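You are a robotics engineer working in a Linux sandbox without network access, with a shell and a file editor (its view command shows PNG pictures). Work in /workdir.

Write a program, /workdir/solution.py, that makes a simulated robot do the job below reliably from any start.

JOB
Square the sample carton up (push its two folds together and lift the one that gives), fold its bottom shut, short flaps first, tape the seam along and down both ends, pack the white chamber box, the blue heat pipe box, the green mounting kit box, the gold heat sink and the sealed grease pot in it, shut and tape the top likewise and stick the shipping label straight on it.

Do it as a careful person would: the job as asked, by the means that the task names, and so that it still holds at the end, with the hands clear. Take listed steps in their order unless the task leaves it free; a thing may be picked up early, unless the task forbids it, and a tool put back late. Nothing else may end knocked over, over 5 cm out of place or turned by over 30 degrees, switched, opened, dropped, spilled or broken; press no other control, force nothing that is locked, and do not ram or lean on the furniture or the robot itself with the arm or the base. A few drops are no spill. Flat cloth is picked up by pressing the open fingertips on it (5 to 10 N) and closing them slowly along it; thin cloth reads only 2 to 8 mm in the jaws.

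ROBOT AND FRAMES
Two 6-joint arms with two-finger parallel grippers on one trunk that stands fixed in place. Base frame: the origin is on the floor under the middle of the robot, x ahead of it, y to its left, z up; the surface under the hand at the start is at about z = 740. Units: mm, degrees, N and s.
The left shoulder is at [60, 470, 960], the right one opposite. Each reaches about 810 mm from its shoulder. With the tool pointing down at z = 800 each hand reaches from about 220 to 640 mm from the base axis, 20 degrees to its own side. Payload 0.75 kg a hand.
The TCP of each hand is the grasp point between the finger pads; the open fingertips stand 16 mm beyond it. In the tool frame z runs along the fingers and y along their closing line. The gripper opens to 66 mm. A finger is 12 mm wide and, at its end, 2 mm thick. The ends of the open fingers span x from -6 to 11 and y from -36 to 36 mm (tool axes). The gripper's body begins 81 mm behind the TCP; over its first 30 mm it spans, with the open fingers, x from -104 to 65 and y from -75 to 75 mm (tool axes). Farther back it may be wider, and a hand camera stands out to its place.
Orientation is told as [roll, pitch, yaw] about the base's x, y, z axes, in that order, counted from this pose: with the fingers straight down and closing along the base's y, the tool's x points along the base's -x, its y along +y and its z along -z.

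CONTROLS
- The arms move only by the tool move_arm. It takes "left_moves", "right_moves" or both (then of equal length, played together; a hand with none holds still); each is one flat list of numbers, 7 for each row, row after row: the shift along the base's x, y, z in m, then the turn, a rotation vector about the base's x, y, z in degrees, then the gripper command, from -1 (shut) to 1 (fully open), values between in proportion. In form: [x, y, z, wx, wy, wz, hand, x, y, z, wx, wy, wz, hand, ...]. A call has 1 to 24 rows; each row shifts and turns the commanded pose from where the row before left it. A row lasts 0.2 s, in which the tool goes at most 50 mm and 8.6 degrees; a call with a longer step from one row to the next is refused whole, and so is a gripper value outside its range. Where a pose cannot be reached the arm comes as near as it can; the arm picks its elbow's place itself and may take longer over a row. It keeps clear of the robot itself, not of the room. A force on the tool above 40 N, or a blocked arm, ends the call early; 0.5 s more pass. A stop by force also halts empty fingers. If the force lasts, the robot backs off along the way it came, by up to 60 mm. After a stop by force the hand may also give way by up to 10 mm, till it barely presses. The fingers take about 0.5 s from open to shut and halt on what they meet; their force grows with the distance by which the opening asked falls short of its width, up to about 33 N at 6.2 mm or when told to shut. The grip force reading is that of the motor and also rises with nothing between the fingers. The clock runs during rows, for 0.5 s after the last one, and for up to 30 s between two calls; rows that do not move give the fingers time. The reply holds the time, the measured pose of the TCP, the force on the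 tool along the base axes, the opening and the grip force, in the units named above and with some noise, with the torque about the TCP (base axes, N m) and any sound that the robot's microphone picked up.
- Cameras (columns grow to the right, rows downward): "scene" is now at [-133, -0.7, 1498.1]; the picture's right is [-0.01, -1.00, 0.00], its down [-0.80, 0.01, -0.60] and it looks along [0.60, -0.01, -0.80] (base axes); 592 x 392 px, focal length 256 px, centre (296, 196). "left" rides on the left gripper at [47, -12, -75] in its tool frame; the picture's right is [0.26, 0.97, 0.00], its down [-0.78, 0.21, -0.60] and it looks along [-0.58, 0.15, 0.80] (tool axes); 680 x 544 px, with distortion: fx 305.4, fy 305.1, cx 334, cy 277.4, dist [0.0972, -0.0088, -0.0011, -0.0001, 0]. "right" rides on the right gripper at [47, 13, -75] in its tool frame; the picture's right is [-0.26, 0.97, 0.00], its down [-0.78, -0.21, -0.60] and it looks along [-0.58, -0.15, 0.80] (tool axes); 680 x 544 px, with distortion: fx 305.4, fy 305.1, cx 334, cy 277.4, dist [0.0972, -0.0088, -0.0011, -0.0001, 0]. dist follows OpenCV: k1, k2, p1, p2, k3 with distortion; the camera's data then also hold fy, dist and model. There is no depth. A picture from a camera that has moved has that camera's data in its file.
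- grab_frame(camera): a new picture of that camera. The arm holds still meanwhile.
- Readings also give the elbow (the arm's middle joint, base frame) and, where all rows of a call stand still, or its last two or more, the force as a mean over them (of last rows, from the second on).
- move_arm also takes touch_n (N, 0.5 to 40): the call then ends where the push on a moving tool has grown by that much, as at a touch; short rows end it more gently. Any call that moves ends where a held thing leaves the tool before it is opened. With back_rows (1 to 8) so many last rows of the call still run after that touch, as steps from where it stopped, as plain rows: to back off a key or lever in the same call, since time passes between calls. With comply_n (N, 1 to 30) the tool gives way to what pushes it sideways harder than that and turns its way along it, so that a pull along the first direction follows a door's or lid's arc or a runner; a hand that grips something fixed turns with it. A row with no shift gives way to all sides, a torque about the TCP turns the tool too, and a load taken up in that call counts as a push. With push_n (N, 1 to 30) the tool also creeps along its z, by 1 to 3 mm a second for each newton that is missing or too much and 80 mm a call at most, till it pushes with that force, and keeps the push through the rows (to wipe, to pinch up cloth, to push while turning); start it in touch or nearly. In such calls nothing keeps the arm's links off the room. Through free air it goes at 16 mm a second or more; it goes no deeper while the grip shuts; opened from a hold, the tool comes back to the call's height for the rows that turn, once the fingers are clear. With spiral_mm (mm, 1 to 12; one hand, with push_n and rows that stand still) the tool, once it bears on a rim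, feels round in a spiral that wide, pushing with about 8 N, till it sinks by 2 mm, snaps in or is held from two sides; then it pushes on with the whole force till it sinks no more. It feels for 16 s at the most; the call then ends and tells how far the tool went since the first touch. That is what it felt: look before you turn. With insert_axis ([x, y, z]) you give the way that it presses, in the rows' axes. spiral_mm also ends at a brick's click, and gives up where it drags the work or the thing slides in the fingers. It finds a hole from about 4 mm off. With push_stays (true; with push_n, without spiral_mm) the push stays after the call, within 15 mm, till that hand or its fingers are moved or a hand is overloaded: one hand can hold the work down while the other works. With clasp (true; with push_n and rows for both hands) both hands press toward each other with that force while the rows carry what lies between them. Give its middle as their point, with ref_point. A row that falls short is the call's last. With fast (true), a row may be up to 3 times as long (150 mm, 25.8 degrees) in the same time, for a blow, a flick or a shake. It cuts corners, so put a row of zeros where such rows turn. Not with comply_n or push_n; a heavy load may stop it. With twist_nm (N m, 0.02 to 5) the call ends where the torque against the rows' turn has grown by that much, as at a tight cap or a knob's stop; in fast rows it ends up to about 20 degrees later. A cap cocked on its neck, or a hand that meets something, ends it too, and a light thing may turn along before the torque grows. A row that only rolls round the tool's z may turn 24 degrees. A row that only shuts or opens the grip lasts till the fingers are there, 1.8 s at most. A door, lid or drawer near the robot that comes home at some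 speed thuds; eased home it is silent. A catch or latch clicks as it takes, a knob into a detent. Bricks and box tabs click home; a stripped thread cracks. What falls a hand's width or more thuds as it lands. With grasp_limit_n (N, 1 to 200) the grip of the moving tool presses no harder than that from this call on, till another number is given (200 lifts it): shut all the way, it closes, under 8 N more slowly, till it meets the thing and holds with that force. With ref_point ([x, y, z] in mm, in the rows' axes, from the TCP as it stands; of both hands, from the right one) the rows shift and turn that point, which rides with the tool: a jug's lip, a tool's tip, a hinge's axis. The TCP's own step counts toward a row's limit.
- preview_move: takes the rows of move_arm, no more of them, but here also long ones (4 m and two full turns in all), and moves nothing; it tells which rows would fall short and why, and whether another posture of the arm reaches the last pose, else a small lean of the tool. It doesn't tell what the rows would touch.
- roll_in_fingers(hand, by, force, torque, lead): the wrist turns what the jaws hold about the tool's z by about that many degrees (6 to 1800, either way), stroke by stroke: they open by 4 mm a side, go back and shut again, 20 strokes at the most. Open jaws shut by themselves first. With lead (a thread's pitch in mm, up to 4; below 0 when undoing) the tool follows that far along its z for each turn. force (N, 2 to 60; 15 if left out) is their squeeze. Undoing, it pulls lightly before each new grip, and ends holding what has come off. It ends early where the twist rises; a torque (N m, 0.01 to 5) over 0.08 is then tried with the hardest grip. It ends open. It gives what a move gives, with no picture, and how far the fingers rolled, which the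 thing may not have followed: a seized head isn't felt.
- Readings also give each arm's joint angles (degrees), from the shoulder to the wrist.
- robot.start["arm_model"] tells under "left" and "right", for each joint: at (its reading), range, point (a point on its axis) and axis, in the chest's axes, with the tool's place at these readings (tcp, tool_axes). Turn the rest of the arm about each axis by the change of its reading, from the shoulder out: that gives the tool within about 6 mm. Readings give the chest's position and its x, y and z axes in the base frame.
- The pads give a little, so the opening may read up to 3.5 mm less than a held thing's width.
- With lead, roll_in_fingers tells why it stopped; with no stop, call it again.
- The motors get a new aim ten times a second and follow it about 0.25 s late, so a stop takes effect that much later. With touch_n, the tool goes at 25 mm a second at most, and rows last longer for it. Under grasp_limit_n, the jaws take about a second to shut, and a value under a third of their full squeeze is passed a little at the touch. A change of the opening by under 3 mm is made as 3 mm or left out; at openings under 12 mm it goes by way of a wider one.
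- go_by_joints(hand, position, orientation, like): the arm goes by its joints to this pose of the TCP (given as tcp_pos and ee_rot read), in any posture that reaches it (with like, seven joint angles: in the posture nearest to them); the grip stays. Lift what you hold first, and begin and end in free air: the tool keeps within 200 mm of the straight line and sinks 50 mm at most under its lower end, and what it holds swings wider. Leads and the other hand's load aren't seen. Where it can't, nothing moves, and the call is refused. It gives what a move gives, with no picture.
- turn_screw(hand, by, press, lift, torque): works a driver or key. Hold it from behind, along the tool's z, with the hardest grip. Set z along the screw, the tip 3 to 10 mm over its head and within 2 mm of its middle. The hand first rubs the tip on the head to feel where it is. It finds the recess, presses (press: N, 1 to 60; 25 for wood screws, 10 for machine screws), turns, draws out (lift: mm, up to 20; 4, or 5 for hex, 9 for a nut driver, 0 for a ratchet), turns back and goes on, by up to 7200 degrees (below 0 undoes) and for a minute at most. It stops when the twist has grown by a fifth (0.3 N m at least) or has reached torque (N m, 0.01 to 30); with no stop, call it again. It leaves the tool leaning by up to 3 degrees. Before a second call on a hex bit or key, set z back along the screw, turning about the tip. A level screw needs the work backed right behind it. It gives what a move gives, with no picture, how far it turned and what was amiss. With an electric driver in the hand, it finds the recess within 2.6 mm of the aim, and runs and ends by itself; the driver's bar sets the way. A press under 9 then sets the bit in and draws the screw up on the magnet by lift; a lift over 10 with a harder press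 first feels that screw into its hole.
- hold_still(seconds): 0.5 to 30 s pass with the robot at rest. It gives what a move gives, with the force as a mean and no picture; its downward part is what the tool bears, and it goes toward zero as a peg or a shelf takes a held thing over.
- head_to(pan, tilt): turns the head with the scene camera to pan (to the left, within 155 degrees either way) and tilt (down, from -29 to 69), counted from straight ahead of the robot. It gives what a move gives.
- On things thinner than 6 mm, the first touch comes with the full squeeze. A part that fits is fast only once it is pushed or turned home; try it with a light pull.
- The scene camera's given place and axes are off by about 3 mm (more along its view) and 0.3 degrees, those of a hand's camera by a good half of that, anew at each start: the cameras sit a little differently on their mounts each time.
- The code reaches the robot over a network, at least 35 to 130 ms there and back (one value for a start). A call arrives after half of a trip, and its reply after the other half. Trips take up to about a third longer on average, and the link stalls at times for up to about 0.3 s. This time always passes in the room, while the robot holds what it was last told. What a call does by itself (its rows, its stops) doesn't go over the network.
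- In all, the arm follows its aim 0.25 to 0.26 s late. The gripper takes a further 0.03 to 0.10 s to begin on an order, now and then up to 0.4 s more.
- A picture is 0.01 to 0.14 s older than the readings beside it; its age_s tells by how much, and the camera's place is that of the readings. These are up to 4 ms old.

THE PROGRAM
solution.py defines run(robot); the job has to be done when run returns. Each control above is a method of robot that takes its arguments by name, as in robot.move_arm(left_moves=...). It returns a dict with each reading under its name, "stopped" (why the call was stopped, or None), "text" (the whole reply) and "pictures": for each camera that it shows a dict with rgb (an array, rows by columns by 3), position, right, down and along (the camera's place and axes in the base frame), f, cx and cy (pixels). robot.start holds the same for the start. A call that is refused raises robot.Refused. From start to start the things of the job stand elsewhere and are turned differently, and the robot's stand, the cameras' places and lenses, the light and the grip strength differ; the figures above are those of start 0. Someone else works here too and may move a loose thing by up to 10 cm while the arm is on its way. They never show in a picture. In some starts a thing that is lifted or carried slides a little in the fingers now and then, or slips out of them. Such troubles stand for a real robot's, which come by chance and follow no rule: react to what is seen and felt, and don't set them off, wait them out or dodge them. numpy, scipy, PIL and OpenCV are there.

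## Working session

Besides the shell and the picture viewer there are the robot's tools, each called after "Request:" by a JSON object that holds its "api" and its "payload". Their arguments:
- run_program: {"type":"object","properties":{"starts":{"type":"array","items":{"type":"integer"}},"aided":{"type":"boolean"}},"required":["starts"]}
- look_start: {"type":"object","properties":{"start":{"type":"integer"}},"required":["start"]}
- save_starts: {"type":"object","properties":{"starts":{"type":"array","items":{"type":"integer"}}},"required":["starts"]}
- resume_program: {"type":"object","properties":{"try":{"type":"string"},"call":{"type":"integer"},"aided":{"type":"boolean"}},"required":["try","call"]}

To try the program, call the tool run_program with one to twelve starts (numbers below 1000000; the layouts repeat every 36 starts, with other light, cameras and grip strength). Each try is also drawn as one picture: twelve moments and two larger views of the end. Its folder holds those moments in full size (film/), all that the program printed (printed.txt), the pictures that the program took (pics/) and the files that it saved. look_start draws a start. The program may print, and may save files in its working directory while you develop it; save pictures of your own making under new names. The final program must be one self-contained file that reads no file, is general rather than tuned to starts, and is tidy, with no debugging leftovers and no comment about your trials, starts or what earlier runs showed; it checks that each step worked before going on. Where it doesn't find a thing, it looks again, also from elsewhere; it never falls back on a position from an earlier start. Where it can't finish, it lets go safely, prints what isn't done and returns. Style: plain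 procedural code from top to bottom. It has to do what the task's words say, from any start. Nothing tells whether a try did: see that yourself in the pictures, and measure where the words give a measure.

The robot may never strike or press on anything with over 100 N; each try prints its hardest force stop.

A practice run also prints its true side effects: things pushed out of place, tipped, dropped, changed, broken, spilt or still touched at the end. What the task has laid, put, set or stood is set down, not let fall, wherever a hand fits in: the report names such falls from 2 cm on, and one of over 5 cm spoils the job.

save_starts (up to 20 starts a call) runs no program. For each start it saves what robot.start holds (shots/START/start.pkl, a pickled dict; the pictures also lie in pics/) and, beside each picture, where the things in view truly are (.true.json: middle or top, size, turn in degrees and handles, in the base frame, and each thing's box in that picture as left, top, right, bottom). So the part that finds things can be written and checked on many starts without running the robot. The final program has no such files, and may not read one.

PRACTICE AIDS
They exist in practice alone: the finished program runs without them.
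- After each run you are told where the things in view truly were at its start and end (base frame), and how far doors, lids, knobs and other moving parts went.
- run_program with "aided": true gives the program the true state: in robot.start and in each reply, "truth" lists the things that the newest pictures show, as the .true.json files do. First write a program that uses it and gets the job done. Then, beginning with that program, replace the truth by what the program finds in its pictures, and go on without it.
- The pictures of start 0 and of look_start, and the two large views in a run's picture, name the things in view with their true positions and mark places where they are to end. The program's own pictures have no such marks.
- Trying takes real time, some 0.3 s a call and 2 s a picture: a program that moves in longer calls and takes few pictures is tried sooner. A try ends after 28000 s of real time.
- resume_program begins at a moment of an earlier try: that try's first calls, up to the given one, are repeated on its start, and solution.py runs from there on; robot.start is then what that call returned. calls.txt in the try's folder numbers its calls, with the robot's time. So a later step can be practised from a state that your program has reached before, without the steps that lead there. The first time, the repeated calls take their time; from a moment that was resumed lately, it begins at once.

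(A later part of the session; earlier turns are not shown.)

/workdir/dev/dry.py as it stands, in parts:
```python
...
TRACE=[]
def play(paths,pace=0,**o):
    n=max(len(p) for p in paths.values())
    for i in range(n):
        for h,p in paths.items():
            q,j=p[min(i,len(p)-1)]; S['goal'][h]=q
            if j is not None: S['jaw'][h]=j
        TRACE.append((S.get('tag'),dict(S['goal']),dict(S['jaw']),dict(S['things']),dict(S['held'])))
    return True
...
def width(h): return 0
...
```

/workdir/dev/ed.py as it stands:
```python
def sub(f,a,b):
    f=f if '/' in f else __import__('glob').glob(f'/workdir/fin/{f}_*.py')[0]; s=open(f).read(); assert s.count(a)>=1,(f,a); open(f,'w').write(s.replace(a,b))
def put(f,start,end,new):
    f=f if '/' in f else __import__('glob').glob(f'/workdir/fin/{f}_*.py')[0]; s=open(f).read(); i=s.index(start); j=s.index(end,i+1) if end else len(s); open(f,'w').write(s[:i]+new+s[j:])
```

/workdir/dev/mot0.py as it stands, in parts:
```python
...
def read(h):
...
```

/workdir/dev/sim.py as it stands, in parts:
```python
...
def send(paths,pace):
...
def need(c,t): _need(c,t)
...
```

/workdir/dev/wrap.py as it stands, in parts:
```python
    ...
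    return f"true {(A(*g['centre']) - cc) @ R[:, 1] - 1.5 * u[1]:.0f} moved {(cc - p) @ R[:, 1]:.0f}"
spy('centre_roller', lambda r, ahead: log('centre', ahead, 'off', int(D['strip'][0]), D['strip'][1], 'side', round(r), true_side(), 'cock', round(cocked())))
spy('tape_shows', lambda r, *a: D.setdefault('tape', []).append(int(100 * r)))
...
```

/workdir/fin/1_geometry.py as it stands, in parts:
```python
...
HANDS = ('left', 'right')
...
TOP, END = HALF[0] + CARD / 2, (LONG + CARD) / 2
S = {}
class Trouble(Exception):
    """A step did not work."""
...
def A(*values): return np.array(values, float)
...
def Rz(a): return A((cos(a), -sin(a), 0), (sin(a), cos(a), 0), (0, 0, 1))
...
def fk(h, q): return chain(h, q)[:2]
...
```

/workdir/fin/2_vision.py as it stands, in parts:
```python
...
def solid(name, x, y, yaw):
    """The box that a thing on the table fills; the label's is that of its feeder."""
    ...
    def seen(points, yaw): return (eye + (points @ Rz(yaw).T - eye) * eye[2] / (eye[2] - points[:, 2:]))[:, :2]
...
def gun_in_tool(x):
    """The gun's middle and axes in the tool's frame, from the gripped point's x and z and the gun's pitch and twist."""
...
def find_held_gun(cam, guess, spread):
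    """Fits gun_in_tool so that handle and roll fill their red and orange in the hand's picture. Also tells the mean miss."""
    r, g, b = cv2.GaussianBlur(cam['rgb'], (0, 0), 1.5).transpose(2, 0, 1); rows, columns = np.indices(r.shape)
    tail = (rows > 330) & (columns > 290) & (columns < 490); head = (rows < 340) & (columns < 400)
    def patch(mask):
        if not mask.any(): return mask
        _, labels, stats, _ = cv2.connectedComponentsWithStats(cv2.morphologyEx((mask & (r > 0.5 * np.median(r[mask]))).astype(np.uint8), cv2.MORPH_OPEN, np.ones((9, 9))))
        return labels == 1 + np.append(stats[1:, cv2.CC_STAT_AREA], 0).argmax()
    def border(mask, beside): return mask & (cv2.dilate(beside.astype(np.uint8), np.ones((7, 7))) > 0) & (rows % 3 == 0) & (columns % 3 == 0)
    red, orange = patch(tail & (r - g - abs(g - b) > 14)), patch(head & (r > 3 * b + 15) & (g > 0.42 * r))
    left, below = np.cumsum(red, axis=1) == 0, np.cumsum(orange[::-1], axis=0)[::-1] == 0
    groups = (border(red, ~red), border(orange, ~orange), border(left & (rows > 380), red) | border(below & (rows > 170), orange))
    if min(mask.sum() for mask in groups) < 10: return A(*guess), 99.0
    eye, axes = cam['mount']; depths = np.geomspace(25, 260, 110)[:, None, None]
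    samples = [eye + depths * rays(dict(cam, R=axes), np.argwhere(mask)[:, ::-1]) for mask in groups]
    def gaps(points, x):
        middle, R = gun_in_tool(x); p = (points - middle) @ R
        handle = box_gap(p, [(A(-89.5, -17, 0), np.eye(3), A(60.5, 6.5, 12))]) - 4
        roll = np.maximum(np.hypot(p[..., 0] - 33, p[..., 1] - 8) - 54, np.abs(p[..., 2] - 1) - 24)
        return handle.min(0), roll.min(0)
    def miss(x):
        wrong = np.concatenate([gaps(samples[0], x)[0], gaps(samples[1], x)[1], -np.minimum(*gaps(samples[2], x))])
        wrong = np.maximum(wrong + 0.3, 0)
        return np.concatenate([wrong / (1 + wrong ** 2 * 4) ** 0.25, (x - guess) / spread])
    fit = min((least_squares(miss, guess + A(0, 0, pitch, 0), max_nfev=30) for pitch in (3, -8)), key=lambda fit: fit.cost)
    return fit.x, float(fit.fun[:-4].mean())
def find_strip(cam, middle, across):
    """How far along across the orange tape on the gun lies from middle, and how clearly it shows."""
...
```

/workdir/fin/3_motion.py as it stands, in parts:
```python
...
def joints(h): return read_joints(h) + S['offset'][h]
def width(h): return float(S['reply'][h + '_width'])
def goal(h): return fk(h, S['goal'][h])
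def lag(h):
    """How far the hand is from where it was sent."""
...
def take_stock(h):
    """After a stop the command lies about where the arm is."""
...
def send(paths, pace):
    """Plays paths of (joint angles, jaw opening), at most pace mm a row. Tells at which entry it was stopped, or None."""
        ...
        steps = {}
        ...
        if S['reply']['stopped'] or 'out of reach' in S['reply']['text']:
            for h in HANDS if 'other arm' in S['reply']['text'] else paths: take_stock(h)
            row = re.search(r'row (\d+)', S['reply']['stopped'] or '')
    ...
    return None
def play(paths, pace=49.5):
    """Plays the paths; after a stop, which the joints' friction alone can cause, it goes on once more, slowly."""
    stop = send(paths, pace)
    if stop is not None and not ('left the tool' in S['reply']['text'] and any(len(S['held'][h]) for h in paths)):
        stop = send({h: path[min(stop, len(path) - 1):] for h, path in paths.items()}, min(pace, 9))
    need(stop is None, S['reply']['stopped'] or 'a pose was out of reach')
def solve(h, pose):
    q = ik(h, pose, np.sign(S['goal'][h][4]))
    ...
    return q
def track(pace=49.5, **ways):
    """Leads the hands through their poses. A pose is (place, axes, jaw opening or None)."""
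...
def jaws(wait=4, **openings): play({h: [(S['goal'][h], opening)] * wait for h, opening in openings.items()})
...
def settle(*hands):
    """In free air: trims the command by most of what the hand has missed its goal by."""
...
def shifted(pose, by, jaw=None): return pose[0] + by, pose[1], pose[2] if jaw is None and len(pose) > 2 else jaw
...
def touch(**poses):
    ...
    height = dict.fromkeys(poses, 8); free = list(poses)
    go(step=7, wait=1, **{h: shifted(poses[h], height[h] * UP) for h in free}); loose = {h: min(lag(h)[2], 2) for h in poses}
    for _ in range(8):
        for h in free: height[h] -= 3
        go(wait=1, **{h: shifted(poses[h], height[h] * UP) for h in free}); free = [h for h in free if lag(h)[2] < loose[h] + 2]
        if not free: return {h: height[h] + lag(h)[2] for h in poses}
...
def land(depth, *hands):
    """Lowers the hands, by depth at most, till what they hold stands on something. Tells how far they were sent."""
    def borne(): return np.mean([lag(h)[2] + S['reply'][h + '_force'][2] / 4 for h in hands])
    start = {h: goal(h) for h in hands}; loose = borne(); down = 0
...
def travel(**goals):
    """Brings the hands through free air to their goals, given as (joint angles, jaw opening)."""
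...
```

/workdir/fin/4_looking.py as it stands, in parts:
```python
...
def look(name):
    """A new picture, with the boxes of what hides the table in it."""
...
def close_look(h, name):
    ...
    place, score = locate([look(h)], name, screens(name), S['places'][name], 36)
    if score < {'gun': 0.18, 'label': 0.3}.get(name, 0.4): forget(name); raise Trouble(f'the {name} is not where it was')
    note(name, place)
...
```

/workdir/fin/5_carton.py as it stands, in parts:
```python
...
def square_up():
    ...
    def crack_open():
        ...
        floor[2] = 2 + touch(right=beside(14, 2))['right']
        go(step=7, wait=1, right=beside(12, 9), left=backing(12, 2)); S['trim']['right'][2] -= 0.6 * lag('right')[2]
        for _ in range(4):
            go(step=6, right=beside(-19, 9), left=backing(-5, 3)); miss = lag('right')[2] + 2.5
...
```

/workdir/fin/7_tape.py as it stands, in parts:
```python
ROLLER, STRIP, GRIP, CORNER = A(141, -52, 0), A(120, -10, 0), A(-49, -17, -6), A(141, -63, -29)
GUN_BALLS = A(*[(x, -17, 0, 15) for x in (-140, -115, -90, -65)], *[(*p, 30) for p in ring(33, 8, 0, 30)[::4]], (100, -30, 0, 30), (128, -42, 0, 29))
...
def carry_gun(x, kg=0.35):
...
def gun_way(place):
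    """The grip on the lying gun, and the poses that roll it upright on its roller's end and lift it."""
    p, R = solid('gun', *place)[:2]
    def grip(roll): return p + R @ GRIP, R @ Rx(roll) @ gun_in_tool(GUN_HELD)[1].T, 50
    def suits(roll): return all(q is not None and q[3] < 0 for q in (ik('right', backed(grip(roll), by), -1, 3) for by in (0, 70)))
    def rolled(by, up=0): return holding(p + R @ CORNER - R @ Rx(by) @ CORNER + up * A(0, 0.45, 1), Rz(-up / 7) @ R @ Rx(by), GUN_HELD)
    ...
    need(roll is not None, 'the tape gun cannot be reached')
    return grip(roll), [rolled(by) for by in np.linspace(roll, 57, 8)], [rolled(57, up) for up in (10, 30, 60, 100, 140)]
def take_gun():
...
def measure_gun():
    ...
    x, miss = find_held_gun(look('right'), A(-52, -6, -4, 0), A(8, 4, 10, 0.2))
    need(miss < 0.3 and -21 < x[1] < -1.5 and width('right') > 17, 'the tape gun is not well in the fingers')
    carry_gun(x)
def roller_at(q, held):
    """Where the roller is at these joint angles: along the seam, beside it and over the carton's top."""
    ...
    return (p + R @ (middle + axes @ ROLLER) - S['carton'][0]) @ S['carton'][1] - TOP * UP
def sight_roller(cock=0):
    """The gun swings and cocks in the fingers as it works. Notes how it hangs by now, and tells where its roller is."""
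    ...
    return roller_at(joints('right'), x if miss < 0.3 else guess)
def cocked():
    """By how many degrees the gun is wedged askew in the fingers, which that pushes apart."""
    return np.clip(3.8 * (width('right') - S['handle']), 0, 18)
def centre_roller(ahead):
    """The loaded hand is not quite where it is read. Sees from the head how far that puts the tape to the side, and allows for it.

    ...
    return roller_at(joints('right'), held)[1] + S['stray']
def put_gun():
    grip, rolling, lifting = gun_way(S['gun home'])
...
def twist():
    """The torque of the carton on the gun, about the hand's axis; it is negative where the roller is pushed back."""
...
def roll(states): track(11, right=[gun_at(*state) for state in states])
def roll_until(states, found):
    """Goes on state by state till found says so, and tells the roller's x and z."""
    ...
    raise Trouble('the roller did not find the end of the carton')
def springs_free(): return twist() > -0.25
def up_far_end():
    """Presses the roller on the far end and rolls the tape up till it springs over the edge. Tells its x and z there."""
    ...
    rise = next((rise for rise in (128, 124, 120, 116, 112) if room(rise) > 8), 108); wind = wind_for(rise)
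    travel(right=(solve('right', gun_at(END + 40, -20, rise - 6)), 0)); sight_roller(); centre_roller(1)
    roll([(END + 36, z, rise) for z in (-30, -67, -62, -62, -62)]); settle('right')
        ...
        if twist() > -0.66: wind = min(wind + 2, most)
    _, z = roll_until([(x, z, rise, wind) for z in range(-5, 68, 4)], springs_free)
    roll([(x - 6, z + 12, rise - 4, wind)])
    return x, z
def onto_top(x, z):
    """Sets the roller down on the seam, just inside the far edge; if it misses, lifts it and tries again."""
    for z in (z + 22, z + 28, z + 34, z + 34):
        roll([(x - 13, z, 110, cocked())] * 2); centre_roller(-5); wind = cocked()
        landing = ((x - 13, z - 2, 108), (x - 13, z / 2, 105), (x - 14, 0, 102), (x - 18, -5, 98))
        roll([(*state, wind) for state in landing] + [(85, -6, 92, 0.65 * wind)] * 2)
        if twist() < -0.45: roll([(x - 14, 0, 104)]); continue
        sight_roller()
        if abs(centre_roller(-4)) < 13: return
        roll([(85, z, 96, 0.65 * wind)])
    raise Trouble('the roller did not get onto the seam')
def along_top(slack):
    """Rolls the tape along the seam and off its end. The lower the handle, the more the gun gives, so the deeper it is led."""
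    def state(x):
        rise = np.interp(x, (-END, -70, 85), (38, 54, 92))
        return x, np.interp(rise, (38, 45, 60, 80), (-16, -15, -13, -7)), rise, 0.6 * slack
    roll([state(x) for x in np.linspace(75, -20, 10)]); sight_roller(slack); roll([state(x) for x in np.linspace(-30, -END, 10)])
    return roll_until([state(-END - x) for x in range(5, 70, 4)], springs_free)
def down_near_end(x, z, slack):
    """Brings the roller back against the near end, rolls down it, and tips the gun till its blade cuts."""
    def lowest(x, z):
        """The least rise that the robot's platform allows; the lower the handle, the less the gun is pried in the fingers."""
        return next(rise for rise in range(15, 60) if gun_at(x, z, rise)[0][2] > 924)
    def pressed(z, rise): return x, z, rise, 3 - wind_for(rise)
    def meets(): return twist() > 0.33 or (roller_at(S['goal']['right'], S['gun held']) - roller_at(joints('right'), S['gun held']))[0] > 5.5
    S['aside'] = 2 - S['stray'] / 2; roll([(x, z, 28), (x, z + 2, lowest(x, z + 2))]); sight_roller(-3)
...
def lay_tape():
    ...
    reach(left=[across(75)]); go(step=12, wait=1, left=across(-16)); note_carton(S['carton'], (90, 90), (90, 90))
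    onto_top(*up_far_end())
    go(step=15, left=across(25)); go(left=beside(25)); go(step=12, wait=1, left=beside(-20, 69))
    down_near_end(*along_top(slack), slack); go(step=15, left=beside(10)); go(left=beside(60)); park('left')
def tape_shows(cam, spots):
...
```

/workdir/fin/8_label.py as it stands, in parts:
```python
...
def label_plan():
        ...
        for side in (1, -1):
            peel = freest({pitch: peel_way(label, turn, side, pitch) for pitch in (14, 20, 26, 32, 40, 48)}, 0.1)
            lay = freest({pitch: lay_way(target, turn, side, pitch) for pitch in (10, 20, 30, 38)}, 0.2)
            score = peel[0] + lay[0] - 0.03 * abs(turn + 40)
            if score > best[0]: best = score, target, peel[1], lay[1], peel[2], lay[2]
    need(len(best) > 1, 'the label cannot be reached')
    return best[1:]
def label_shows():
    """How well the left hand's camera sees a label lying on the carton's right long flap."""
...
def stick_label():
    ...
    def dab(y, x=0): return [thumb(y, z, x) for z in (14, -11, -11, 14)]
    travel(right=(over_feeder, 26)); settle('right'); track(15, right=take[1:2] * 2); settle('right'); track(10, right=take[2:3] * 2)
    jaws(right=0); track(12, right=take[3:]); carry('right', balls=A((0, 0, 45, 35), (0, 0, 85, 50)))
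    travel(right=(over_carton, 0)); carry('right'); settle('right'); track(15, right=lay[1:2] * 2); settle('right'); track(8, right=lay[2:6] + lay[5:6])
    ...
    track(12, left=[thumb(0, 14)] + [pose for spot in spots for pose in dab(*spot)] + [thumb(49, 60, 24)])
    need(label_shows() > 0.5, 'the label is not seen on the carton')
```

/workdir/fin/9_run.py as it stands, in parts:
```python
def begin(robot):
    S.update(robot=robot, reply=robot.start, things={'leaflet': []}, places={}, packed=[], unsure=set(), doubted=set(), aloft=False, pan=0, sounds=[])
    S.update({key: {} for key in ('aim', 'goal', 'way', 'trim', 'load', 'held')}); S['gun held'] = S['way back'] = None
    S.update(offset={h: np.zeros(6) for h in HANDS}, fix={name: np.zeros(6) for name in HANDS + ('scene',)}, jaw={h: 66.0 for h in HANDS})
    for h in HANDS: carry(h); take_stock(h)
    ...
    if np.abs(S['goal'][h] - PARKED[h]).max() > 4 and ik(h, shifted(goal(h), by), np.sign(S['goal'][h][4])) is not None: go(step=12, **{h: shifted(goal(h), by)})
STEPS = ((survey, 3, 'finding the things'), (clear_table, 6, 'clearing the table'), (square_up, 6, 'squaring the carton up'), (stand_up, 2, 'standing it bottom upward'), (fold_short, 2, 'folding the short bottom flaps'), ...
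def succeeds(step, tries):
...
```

```bash
cd /workdir; cp -r fin fin_bak4; cat > /tmp/e.py <<'E'
exec(open('/workdir/dev/ed.py').read())
sub('2',"border(below & (rows > 170), orange)","border(below & (rows > 170) & ((r < 1.4 * b) | (r < 90)), orange)")
sub('3',"for h in HANDS if 'other arm' in S['reply']['text'] else paths: take_stock(h)","for h in HANDS if S['reply']['stopped'] or 'other arm' in S['reply']['text'] else paths: take_stock(h)")
put('3','def play(','def solve(','''def play(paths, pace=49.5):
    """Plays the paths. A stop, which the joints' friction alone can cause, slackens both arms; then they go on once more, slowly."""
    both = {h: paths.get(h, [(S['goal'][h], None)]) for h in HANDS}; stop = send(paths, pace)
    if stop is not None and not ('left the tool' in S['reply']['text'] and any(len(S['held'][h]) for h in paths)):
        stop = send({h: path[min(stop, len(path) - 1):] for h, path in both.items()}, min(pace, 9))
    need(stop is None, S['reply']['stopped'] or 'a pose was out of reach')
''')
sub('3',"""def goal(h):""","""def push(h): return float(S['reply'][h + '_force'][2])
def goal(h):""")
sub('3',"loose = {h: min(lag(h)[2], 2) for h in poses}","loose = {h: (min(lag(h)[2], 2), push(h)) for h in poses}")
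sub('3',"if lag(h)[2] < loose[h] + 2]","if lag(h)[2] < loose[h][0] + 2 and push(h) < loose[h][1] + 16]")
sub('3',"S['reply'][h + '_force'][2] / 4","push(h) / 4")
sub('4',"{'gun': 0.18, 'label': 0.3}","{'gun': 0.18, 'label': 0.3, 'gold': 0.24}")
sub('5',"S['trim']['right'][2] -= 0.6 * lag('right')[2]","S['trim']['right'][2] -= 0.6 * lag('right')[2]\n        S['trim']['left'][2] += np.clip((push('left') - 9) / 6, 0, 3)")
sub('7',"A(-49, -17, -6)","A(-47, -17, -4)")
sub('7',"    p, R = solid('gun', *place)[:2]\n","    p, R = solid('gun', *place)[:2]; p = p + R @ S['gun amiss']\n")
sub('7',"np.linspace(roll, 57, 8)], [rolled(57, up)","np.linspace(roll, 66, 9)], [rolled(66, up)")
sub('7',"""    \"\"\"Sees how the gun hangs in the fingers.\"\"\"""","""    \"\"\"Sees how the gun hangs in the fingers, and learns from that where to take it next time.\"\"\"""")
sub('7',"""    need(miss < 0.3 and -21 < x[1] < -1.5 and width""","""    if miss < 0.3: S['gun amiss'] = np.clip(S['gun amiss'] + A(0.4 * (-53 - x[0]), 0, 0.6 * (-7 - x[1])), -6, 6)
    need(miss < 0.3 and -21 < x[1] < -1 and x[2] < 9 and width""")
put('7','def sight_roller(','def cocked(','''def sight_roller(cock=0, swing=4.5):
    """The gun swings and cocks in the fingers as it works. Notes how it hangs by now, and tells where its roller is.

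    cock is the twist that is expected, swing the most that the gun can have swung since it was last seen."""
    guess = S['gun held'] + A(0, 0, 0, cock); x, miss = find_held_gun(look('right'), guess, A(2, 0.5, 6, 10))
    x[2] = np.clip(x[2], guess[2] - swing, guess[2] + swing)
    if miss < 0.3: carry_gun(A(*x[:3], 0))
    return roller_at(joints('right'), x if miss < 0.3 else guess)
def roller_lag(): return roller_at(joints('right'), S['gun held']) - roller_at(S['goal']['right'], S['gun held'])
''')
put('7','def centre_roller(','def put_gun(','''def centre_roller():
    """The loaded hand is not quite where it is read. Sees from the head how far that puts the tape to the side, and allows for it.

    Tells how far beside the seam the roller is now."""
    held = S['gun held'] + A(0, 0, 0, cocked()); p, R = fk('right', joints('right')); middle, axes = gun_in_tool(held)
    off, clear = find_strip(look('scene'), p + R @ (middle + axes @ STRIP), S['carton'][1][:, 1])
    if clear > 0.55: S['stray'] = off + 1.5
    S['aside'] = -S['stray']
    return roller_at(joints('right'), held)[1] + S['stray']
''')
sub('7',"sight_roller(); centre_roller(1)","sight_roller(swing=8); centre_roller()")
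put('7','def onto_top(','def down_near_end(','''def onto_top(x, z):
    """Sets the roller down on the seam, just inside the far edge, and lands it anew till it bears there.

    Tells how much higher than it is read the top has turned out to be."""
    x -= 20; sink = 0
    for z in z + A(22, 28, 34, 34, 34):
        roll([(x, z, 110, cocked())] * 2); sight_roller(cocked(), 10); centre_roller(); wind = cocked()
        landing = ((x, z - 2, 108), (x, z / 2, 105), (x - 1, sink, 102), (x - 4, sink - 5, 98))
        roll([(*state, wind) for state in landing] + [(min(85, x - 8), sink - 6, 92, 0.65 * wind)] * 2)
        if twist() < -0.45: roll([(x + 6, 0, 104), (x + 6, z + 6, 108)]); x -= 10; continue
        light = roller_lag()[2] < 11.5 and twist() < 0.14 and sink > -10; sight_roller(swing=8)
        if abs(centre_roller()) < 12 and not light: return sink
        sink -= 6 * light; roll([(85, z, 96, 0.65 * wind)])
    raise Trouble('the roller did not get onto the seam')
def along_top(sink, slack):
    """Rolls the tape along the seam and off its end. The lower the handle, the more the gun gives, so the deeper it is led."""
    def state(x):
        rise = np.interp(x, (-END, -70, 85), (38, 54, 92))
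        return x, sink + np.interp(rise, (38, 45, 60, 80), (-16, -15, -13, -7)), rise, 0.6 * slack
    roll([state(x) for x in np.linspace(72, -20, 10)]); sight_roller(slack); roll([state(x) for x in np.linspace(-30, -END, 10)])
    free = -0.25 if twist() > -0.7 else -0.36
    return roll_until([state(-END - x) for x in range(5, 70, 4)], lambda: twist() > free)
''')
sub('7',"def springs_free(): return twist() > -0.25\n","")
sub('7',"springs_free)","lambda: twist() > -0.25)")
sub('7',"(roller_at(S['goal']['right'], S['gun held']) - roller_at(joints('right'), S['gun held']))[0] > 5.5","roller_lag()[0] < -5.5")
sub('7',"    onto_top(*up_far_end())","    sink = onto_top(*up_far_end())")
sub('7',"along_top(slack), slack","along_top(sink, slack), slack")
sub('8',"""    travel(right=(over_feeder, 26)); settle('right'); track(15, right=take[1:2] * 2); settle('right'); track(10, right=take[2:3] * 2)
    jaws(right=0); track(12, right=take[3:]); carry""","""    travel(right=(over_feeder, 26)); settle('right'); track(15, right=take[1:2] * 2); settle('right'); peel(take[2:]); carry""")
sub('8',"def label_shows():",'''def peel(way):
    """Pinches the label and draws it off. Fingers that catch the feeder's lip with it let go and pinch farther out."""
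    for back in (0, 6, 11):
        by = Rz(S['places']['label'][2]) @ A(0, -back, 0); track(10, right=[shifted(way[0], by)] * 2); jaws(right=0)
        if width('right') < 3: return track(12, right=[shifted(pose, by) for pose in way[1:]])
        jaws(right=26)
    raise Trouble('the fingers did not get hold of the label')
def label_shows():''')
sub('8',"label_shows() > 0.5","label_shows() > 1.2")
sub('8',"peel = freest","take = freest"); sub('8',"score = peel[0]","score = take[0]"); sub('8',"peel[1], lay[1], peel[2], lay[2]","take[1], lay[1], take[2], lay[2]")
sub('9',"S['gun held'] = S['way back'] = None\n    S.update(offset","S['gun held'] = S['way back'] = None; S['gun amiss'] = np.zeros(3)\n    S.update(offset")
for a,b in (("clear_table, 6","clear_table, 10"),("square_up, 6","square_up, 8"),("tape_bottom, 3","tape_bottom, 6"),("tape_top, 3","tape_top, 6"),("pack, 8","pack, 12"),("stick_label, 2","stick_label, 3")): sub('9',a,b)
E
python3 /tmp/e.py; sed -i "s/spy('centre_roller', lambda r, ahead: log('centre', ahead, /spy('centre_roller', lambda r: log('centre', /" dev/wrap.py; echo "spy('onto_top', lambda r, *a: log('landed', r, ints(A(*a))))" > /tmp/l; sed -i "/^spy('tape_shows'/r /tmp/l" dev/wrap.py; cat dev/all.sh; cat dev/dry.py | head -80
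```

```text
#!/bin/bash
cd /workdir; export OMP_NUM_THREADS=1 OPENBLAS_NUM_THREADS=1; (timeout 570 python3 dev/sim.py ${1:-0:18} $3 > /tmp/s1.txt 2>&1 &  timeout 570 python3 dev/sim.py ${2:-18:36} $3 > /tmp/s2.txt 2>&1; wait); cat /tmp/s1.txt /tmp/s2.txt | grep -v "^{" | tr -d "'" | sed -E 's/ n[0-9]+ p[0-9]+//; s/ cpu[0-9]+//; s/ whL-?[0-9]+ goL-?[0-9]+ grL-?[0-9]+ poL-?[0-9]+ blL-?[0-9]+ / .. /; s/(..)L0\[[0-9,]+\]/\1/g'; date
"""dry run: exec solution pieces with a kinematic stand-in; reports joint trouble and collisions"""
import sys,os,json
exec(open('/workdir/dev/dv.py').read()); exec(open('/workdir/dev/nav.py').read())
def lib(*fs):
    for f in fs: exec(open(f'/workdir/dev/{f}.py').read(),globals())
def things_of(T):
    T={n.replace('sealed grease pot','pot'):t for n,t in T.items()}
    B={}
    for n,t in T.items():
        if 'size' in t and 'carton' not in n:
            if 'label' in n: B['feeder']=[(A(*t['centre'])+Rz(t['yaw'])@A(0,14,-38),Rz(t['yaw']),A(60,72,38))]
            else: B[n.split()[0]]=[(A(*t['centre']),Rz(t['yaw']),A(*t['size'])/2)]
    B['leaflet']=[(A(760,0,873),Ry(20),A(12,300,150))]
    return B
def layout(st):
    T=truth(st); l=T['sample carton left wall']; yaw=T['sample carton inside']['yaw']
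    return np.r_[A(*l['centre'][:2])+120*(Rz(yaw)@A(1,0,0))[:2],yaw],things_of(T)
TRACE=[]
def play(paths,pace=0,**o):
    n=max(len(p) for p in paths.values())
    for i in range(n):
        for h,p in paths.items():
            q,j=p[min(i,len(p)-1)]; S['goal'][h]=q
            if j is not None: S['jaw'][h]=j
        TRACE.append((S.get('tag'),dict(S['goal']),dict(S['jaw']),dict(S['things']),dict(S['held'])))
    return True
def jump(h,q): return play({h:[(q,None)]})
def pose(h): return goal(h)
def dry_begin(things={}):
    TRACE.clear(); S.update(offset={h:np.zeros(6) for h in HANDS},jaw={h:66 for h in HANDS},goal=dict(PARKED),trim={h:np.zeros(3) for h in HANDS},load={h:(0,0) for h in HANDS},tag='',things=dict(things),held={h:np.zeros((0,4)) for h in HANDS})
def report(but=(),fingers=False):
    tags=[]
    for x in TRACE:
        if x[0] not in tags: tags.append(x[0])
    for t in tags:
        idx=[i for i,x in enumerate(TRACE) if x[0]==t]; o=f'{t:10s} n{len(idx)}'; S['held']=TRACE[idx[-1]][4]; Qs={}
        for h in HANDS:
            Q=Qs[h]=np.array([TRACE[i][1][h] for i in ([idx[0]-1] if idx[0] else [])+idx]); B={**ROOM,**TRACE[idx[-1]][3]}
            m=sorted((clearance(h,Q,b,TRACE[idx[-1]][2][h],fingers).min(),n) for n,b in B.items() if n not in but)
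            o+=f" | {h[0]} {Q[-1].round().astype(int).tolist()} q5>{np.abs(Q[:,4]).min():.0f} q3>{Q[:,2].min():.0f} dq{np.abs(np.diff(Q,axis=0)).max() if len(Q)>1 else 0:.0f} {m[0][1]} {m[0][0]:.0f} {m[1][1]} {m[1][0]:.0f}".replace(', ',' ')
        print(o,f"gap {arms_gap(*(balls(h,Qs[h],TRACE[idx[-1]][2][h]) for h in HANDS)).min():.0f}")
def width(h): return 0
def st(t): pass
def checkpoint(n): pass
```

```bash
cd /workdir; cat dev/all.sh; cat dev/build.sh; wc -l fin/*.py dev/sim.py dev/wrap.py
```

```text
#!/bin/bash
cd /workdir; export OMP_NUM_THREADS=1 OPENBLAS_NUM_THREADS=1; (timeout 570 python3 dev/sim.py ${1:-0:18} $3 > /tmp/s1.txt 2>&1 &  timeout 570 python3 dev/sim.py ${2:-18:36} $3 > /tmp/s2.txt 2>&1; wait); cat /tmp/s1.txt /tmp/s2.txt | grep -v "^{" | tr -d "'" | sed -E 's/ n[0-9]+ p[0-9]+//; s/ cpu[0-9]+//; s/ whL-?[0-9]+ goL-?[0-9]+ grL-?[0-9]+ poL-?[0-9]+ blL-?[0-9]+ / .. /; s/(..)L0\[[0-9,]+\]/\1/g'; date
#!/bin/bash
# build.sh [last step] [run step]
cd /workdir; (echo "import os; os.environ['OMP_NUM_THREADS'] = os.environ['OPENBLAS_NUM_THREADS'] = '1'"; cat dev/dog.py fin/[1-9]_*.py; echo "WATCH, TRIES, LAST, RESUME = ${WATCH:-4200}, ${TRIES:-9}, '$1', '$2 $3'.split()"; cat dev/wrap.py) > solution.py; python3 -m py_compile solution.py
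   105 fin/1_geometry.py
   243 fin/2_vision.py
   201 fin/3_motion.py
   106 fin/4_looking.py
   181 fin/5_carton.py
   152 fin/6_goods.py
   166 fin/7_tape.py
    59 fin/8_label.py
    37 fin/9_run.py
   109 dev/sim.py
    98 dev/wrap.py
  1457 total
```

```bash
cd /workdir; cat dev/sim.py
```

```text
"""kinematic dry run of the final code: sim.py first last [steps]"""
exec(open('/workdir/dev/fv.py').read())
import traceback,signal
NAMES={'white':'white chamber box','blue':'blue heat pipe box','green':'green mounting kit box','gold':'gold heat sink','pot':'sealed grease pot','label':'shipping label','gun':'red tape gun'}
W={}
class Refused(Exception): pass
class Fake:
    Refused=Refused
    def __init__(s,st):
        s.start=pickle.load(open(f'/workdir/shots/{st}/start.pkl','rb')); s.t=0; s.n=0; s.pics=0
    def reply(s):
        r={'stopped':None,'text':'','time_s':s.t}; s.n+=1
        for h in HANDS:
            q=S['goal'][h]; r[h+'_joint angles']=np.insert(q*mirrored(h),2,0); p,R=fk(h,q); r[h+'_tcp_pos']=p; w=S['jaw'][h]; r[h+'_force']=[0,0,0]; r[h+'_finger_force']=float(os.environ.get('FF',33))
            if w<10:
                if W['hold'].get(h) is None:
                    for n,pl in W['true'].items():
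                        if n=='gun' and np.linalg.norm(solid(n,*pl)[0]+Rz(pl[2])@GRIP-p)<15: W['hold'][h]=21.8
                        if n in SIZES and np.linalg.norm(solid(n,*pl)[0]-p)<30 and n not in S['packed']: W['hold'][h]=SIZES[n][1]
                w=W['hold'].get(h) or w
            else: W['hold'][h]=None
            r[h+'_width']=w
        return r
    def move_arm(s,**kw):
        for k,v in kw.items():
            if not k.endswith('moves'): continue
            v=np.array(v).reshape(-1,7); assert len(v)<=24 and np.linalg.norm(v[:,:3],axis=1).max()<=0.05 and np.linalg.norm(v[:,3:6],axis=1).max()<=8.6; n=len(v)
        s.t+=0.2*n+0.6; return s.reply()
    def go_by_joints(s,**kw): s.t+=1.5; r=s.reply(); return r
    def hold_still(s,seconds): s.t+=seconds; return s.reply()
    def head_to(s,**kw): s.t+=0.5; return s.reply()
_jump=jump
def jump(h,q): _jump(h,q); S['reply']=S['robot'].reply()
_send=send
def send(paths,pace):
    n=max(len(p) for p in paths.values()); Q={h:np.array([S['goal'][h]]+[paths[h][min(i,len(paths[h])-1)][0] if h in paths else S['goal'][h] for i in range(n)]) for h in HANDS}
    r=_send(paths,pace); who=[f.name for f in traceback.extract_stack() if f.name not in ('send','play','track','go','travel','reach','park','succeeds','run','<module>','main','timed','view','jaws','<lambda>')][-1]
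    for h in paths:
        for name,b in {**ROOM,**S['things']}.items():
            if not b: continue
            touching=name in ('carton','table') or (name in SIZES and who in ('move_good','set_down','draw_nearer')) or (name=='gun' and 'gun' in who) or (name=='label' and 'label' in who)
            c=clearance(h,Q[h],b,None,not touching).min()
            if c<(-4 if name=='carton' else 2): key=f'{who}:{h[0]}-{name}'; W['bad'][key]=min(W['bad'].get(key,99),round(c))
        if np.abs(Q[h][:,4]).min()<4 and Q[h][0,4]*Q[h][-1,4]>0: W['bad'][f'{who}:{h[0]}-q5']=round(np.abs(Q[h][:,4]).min())
        if Q[h][:,2].min()<22: W['bad'][f'{who}:{h[0]}-q3']=round(Q[h][:,2].min())
    g=arms_gap(*(balls(h,Q[h]) for h in HANDS)).min()
    if g<5: W['bad'][f'{who}:arms']=min(round(g),W['bad'].get(f'{who}:arms',99))
    return r
def centre_roller(a): S['stray']=7; S['aside']=a-7; return 0
def look(name): S['robot'].pics+=1; return {'name':name}
def find_leaflet(cam): return W['leaflet']
def find_flat(cam): return W['flat']
def find_table(cam): return W['edges']
def fit_outline(scene,guess,*a,**k): return A(*guess),0.9
def find_carton(cam,posture,near,angles,long,short): return A(*near,S['carton'][2],long,long),0.9
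def locate(cams,name,hide,near=None,by=45,floor=TABLE): return (W['true'][name] if name in W['true'] else A(0,0,0)),2.0
def find_held_gun(cam,guess,spread): return A(-51,-5,-5,guess[3]),0.2
def find_strip(*a): return 6,0.9
def tape_shows(*a): return 1
def strayed(*a): return False
def touch(**poses): go(step=7,wait=1,**poses); return dict.fromkeys(poses,0)
_roll=roll
def roll(states):
    W['st']=states[-1]; _roll(states)
    if states[-1][0]<-100: S['sounds'].append('snap' if states[-1][2]>43 else 'rip')
def twist():
    x,z,rise=W['st'][:3]
    if rise>104: return -0.7 if x<END-2 and z<14 else 0
    if rise<32: return 0.6 if x>-END+6 else 0
    return -0.3 if x>-END-16 else 0
def land(depth,*hands): go(**{h:shifted(goal(h),-12*UP) for h in hands}); return 12
_need=need
def need(c,t): _need(c,t)
_note=note
def note(name,place): _note(name,place); W['true'][name]=A(*place)
_move_good=move_good
def move_good(name,h,turn,lean,target,carton=None):
    W['moves'].append(f"{name[:2]}{h[0].upper()}{lean}"+('' if carton else str(target[0][:2].round().astype(int).tolist()).replace(' ',''))); return _move_good(name,h,turn,lean,target,carton)
_draw=draw_nearer
def draw_nearer(name):
    b=S['things'][name][0]; T=[]; g=globals(); tr=g['track']; g['track']=lambda *a,**k:(T.append(k),tr(*a,**k))
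    try: _draw(name)
    finally: g['track']=tr
    w=list(T[-1].values())[0]; W['true'][name][:2]+=(w[-1][0]-w[0][0])[:2]; W['moves'].append(f"{name[:2]}DRAW{W['true'][name][:2].round()}")
_lp=label_plan
def label_plan():
    r=_lp(); t,take,lay=r[:3]; z=t[1].T@lay[0][1][:,2]; W['moves'].append(f"lab(t{np.degrees(np.arctan2(-z[0],np.hypot(z[1],z[2]))):.0f} p{np.degrees(np.arcsin(-take[0][1][2,2])):.0f}/{np.degrees(np.arctan2(-z[2],z[1])):.0f}{'n' if r[3][4]<0 else ''}{'N' if r[4][4]<0 else ''})"); return r
real={k:v for k,v in globals().items()}
def setup(st):
    T=truth(st); l=T['sample carton left wall']; yaw=T['sample carton inside']['yaw']
    cam=load(f'/workdir/shots/{st}/pics/000_scene.png')
    vis={}; exec(open('/workdir/fin/1_geometry.py').read()+open('/workdir/fin/2_vision.py').read(),vis)
    W.update(flat=np.r_[A(*l['centre'][:2])+120*(Rz(yaw)@A(1,0,0))[:2],yaw],true={n:A(*T[f]['centre'][:2],T[f]['yaw']) for n,f in NAMES.items() if f in T},hold={},bad={},moves=[],leaflet=vis['find_leaflet'](cam))
    W['true'].setdefault('gun',A(*GUNS[st],10)); g=W['true']['gun']; W['edges']=max(226,g[0]-195),g[1]+965
GUNS=json.load(open('/workdir/dev/guns.json')) if os.path.exists('/workdir/dev/guns.json') else {}
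GUNS={int(k):v for k,v in GUNS.items()}
def main(st,last=99):
    setup(st); S.clear(); rb=Fake(st); S['goal']={}; S['reply']=rb.start; t0=time.time()
    S.update(offset={h:np.zeros(6) for h in HANDS}); begin(rb); out=''
    for step,_,_ in STEPS[:last]:
        t=rb.t
        try: step()
        except Trouble as e: out+=f' FAIL {step.__name__}: {e} @{traceback.extract_tb(e.__traceback__)[-2].name}'; break
        finally: W.setdefault('times',{})[step.__name__]=round(rb.t-t)
    print(st,f"t{rb.t:.0f} n{rb.n} p{rb.pics} cpu{time.time()-t0:.0f}",' '.join(W['moves']),{k:v for k,v in W['bad'].items() if not (k.endswith('carton') and k.split(':')[0] in ('fold_short','fold_long','release_long','shut_top','set_down','clasp')) and not (k=='lay_tape:r-robot' and v>-17)} or '',out,flush=True)
if __name__=='__main__':
    for st in map(int,sys.argv[1].split(',')) if ',' in sys.argv[1] else range(*map(int,sys.argv[1].split(':'))):
        signal.alarm(400); main(st,int(sys.argv[2]) if len(sys.argv)>2 else 99)
    print(W['times'])
```

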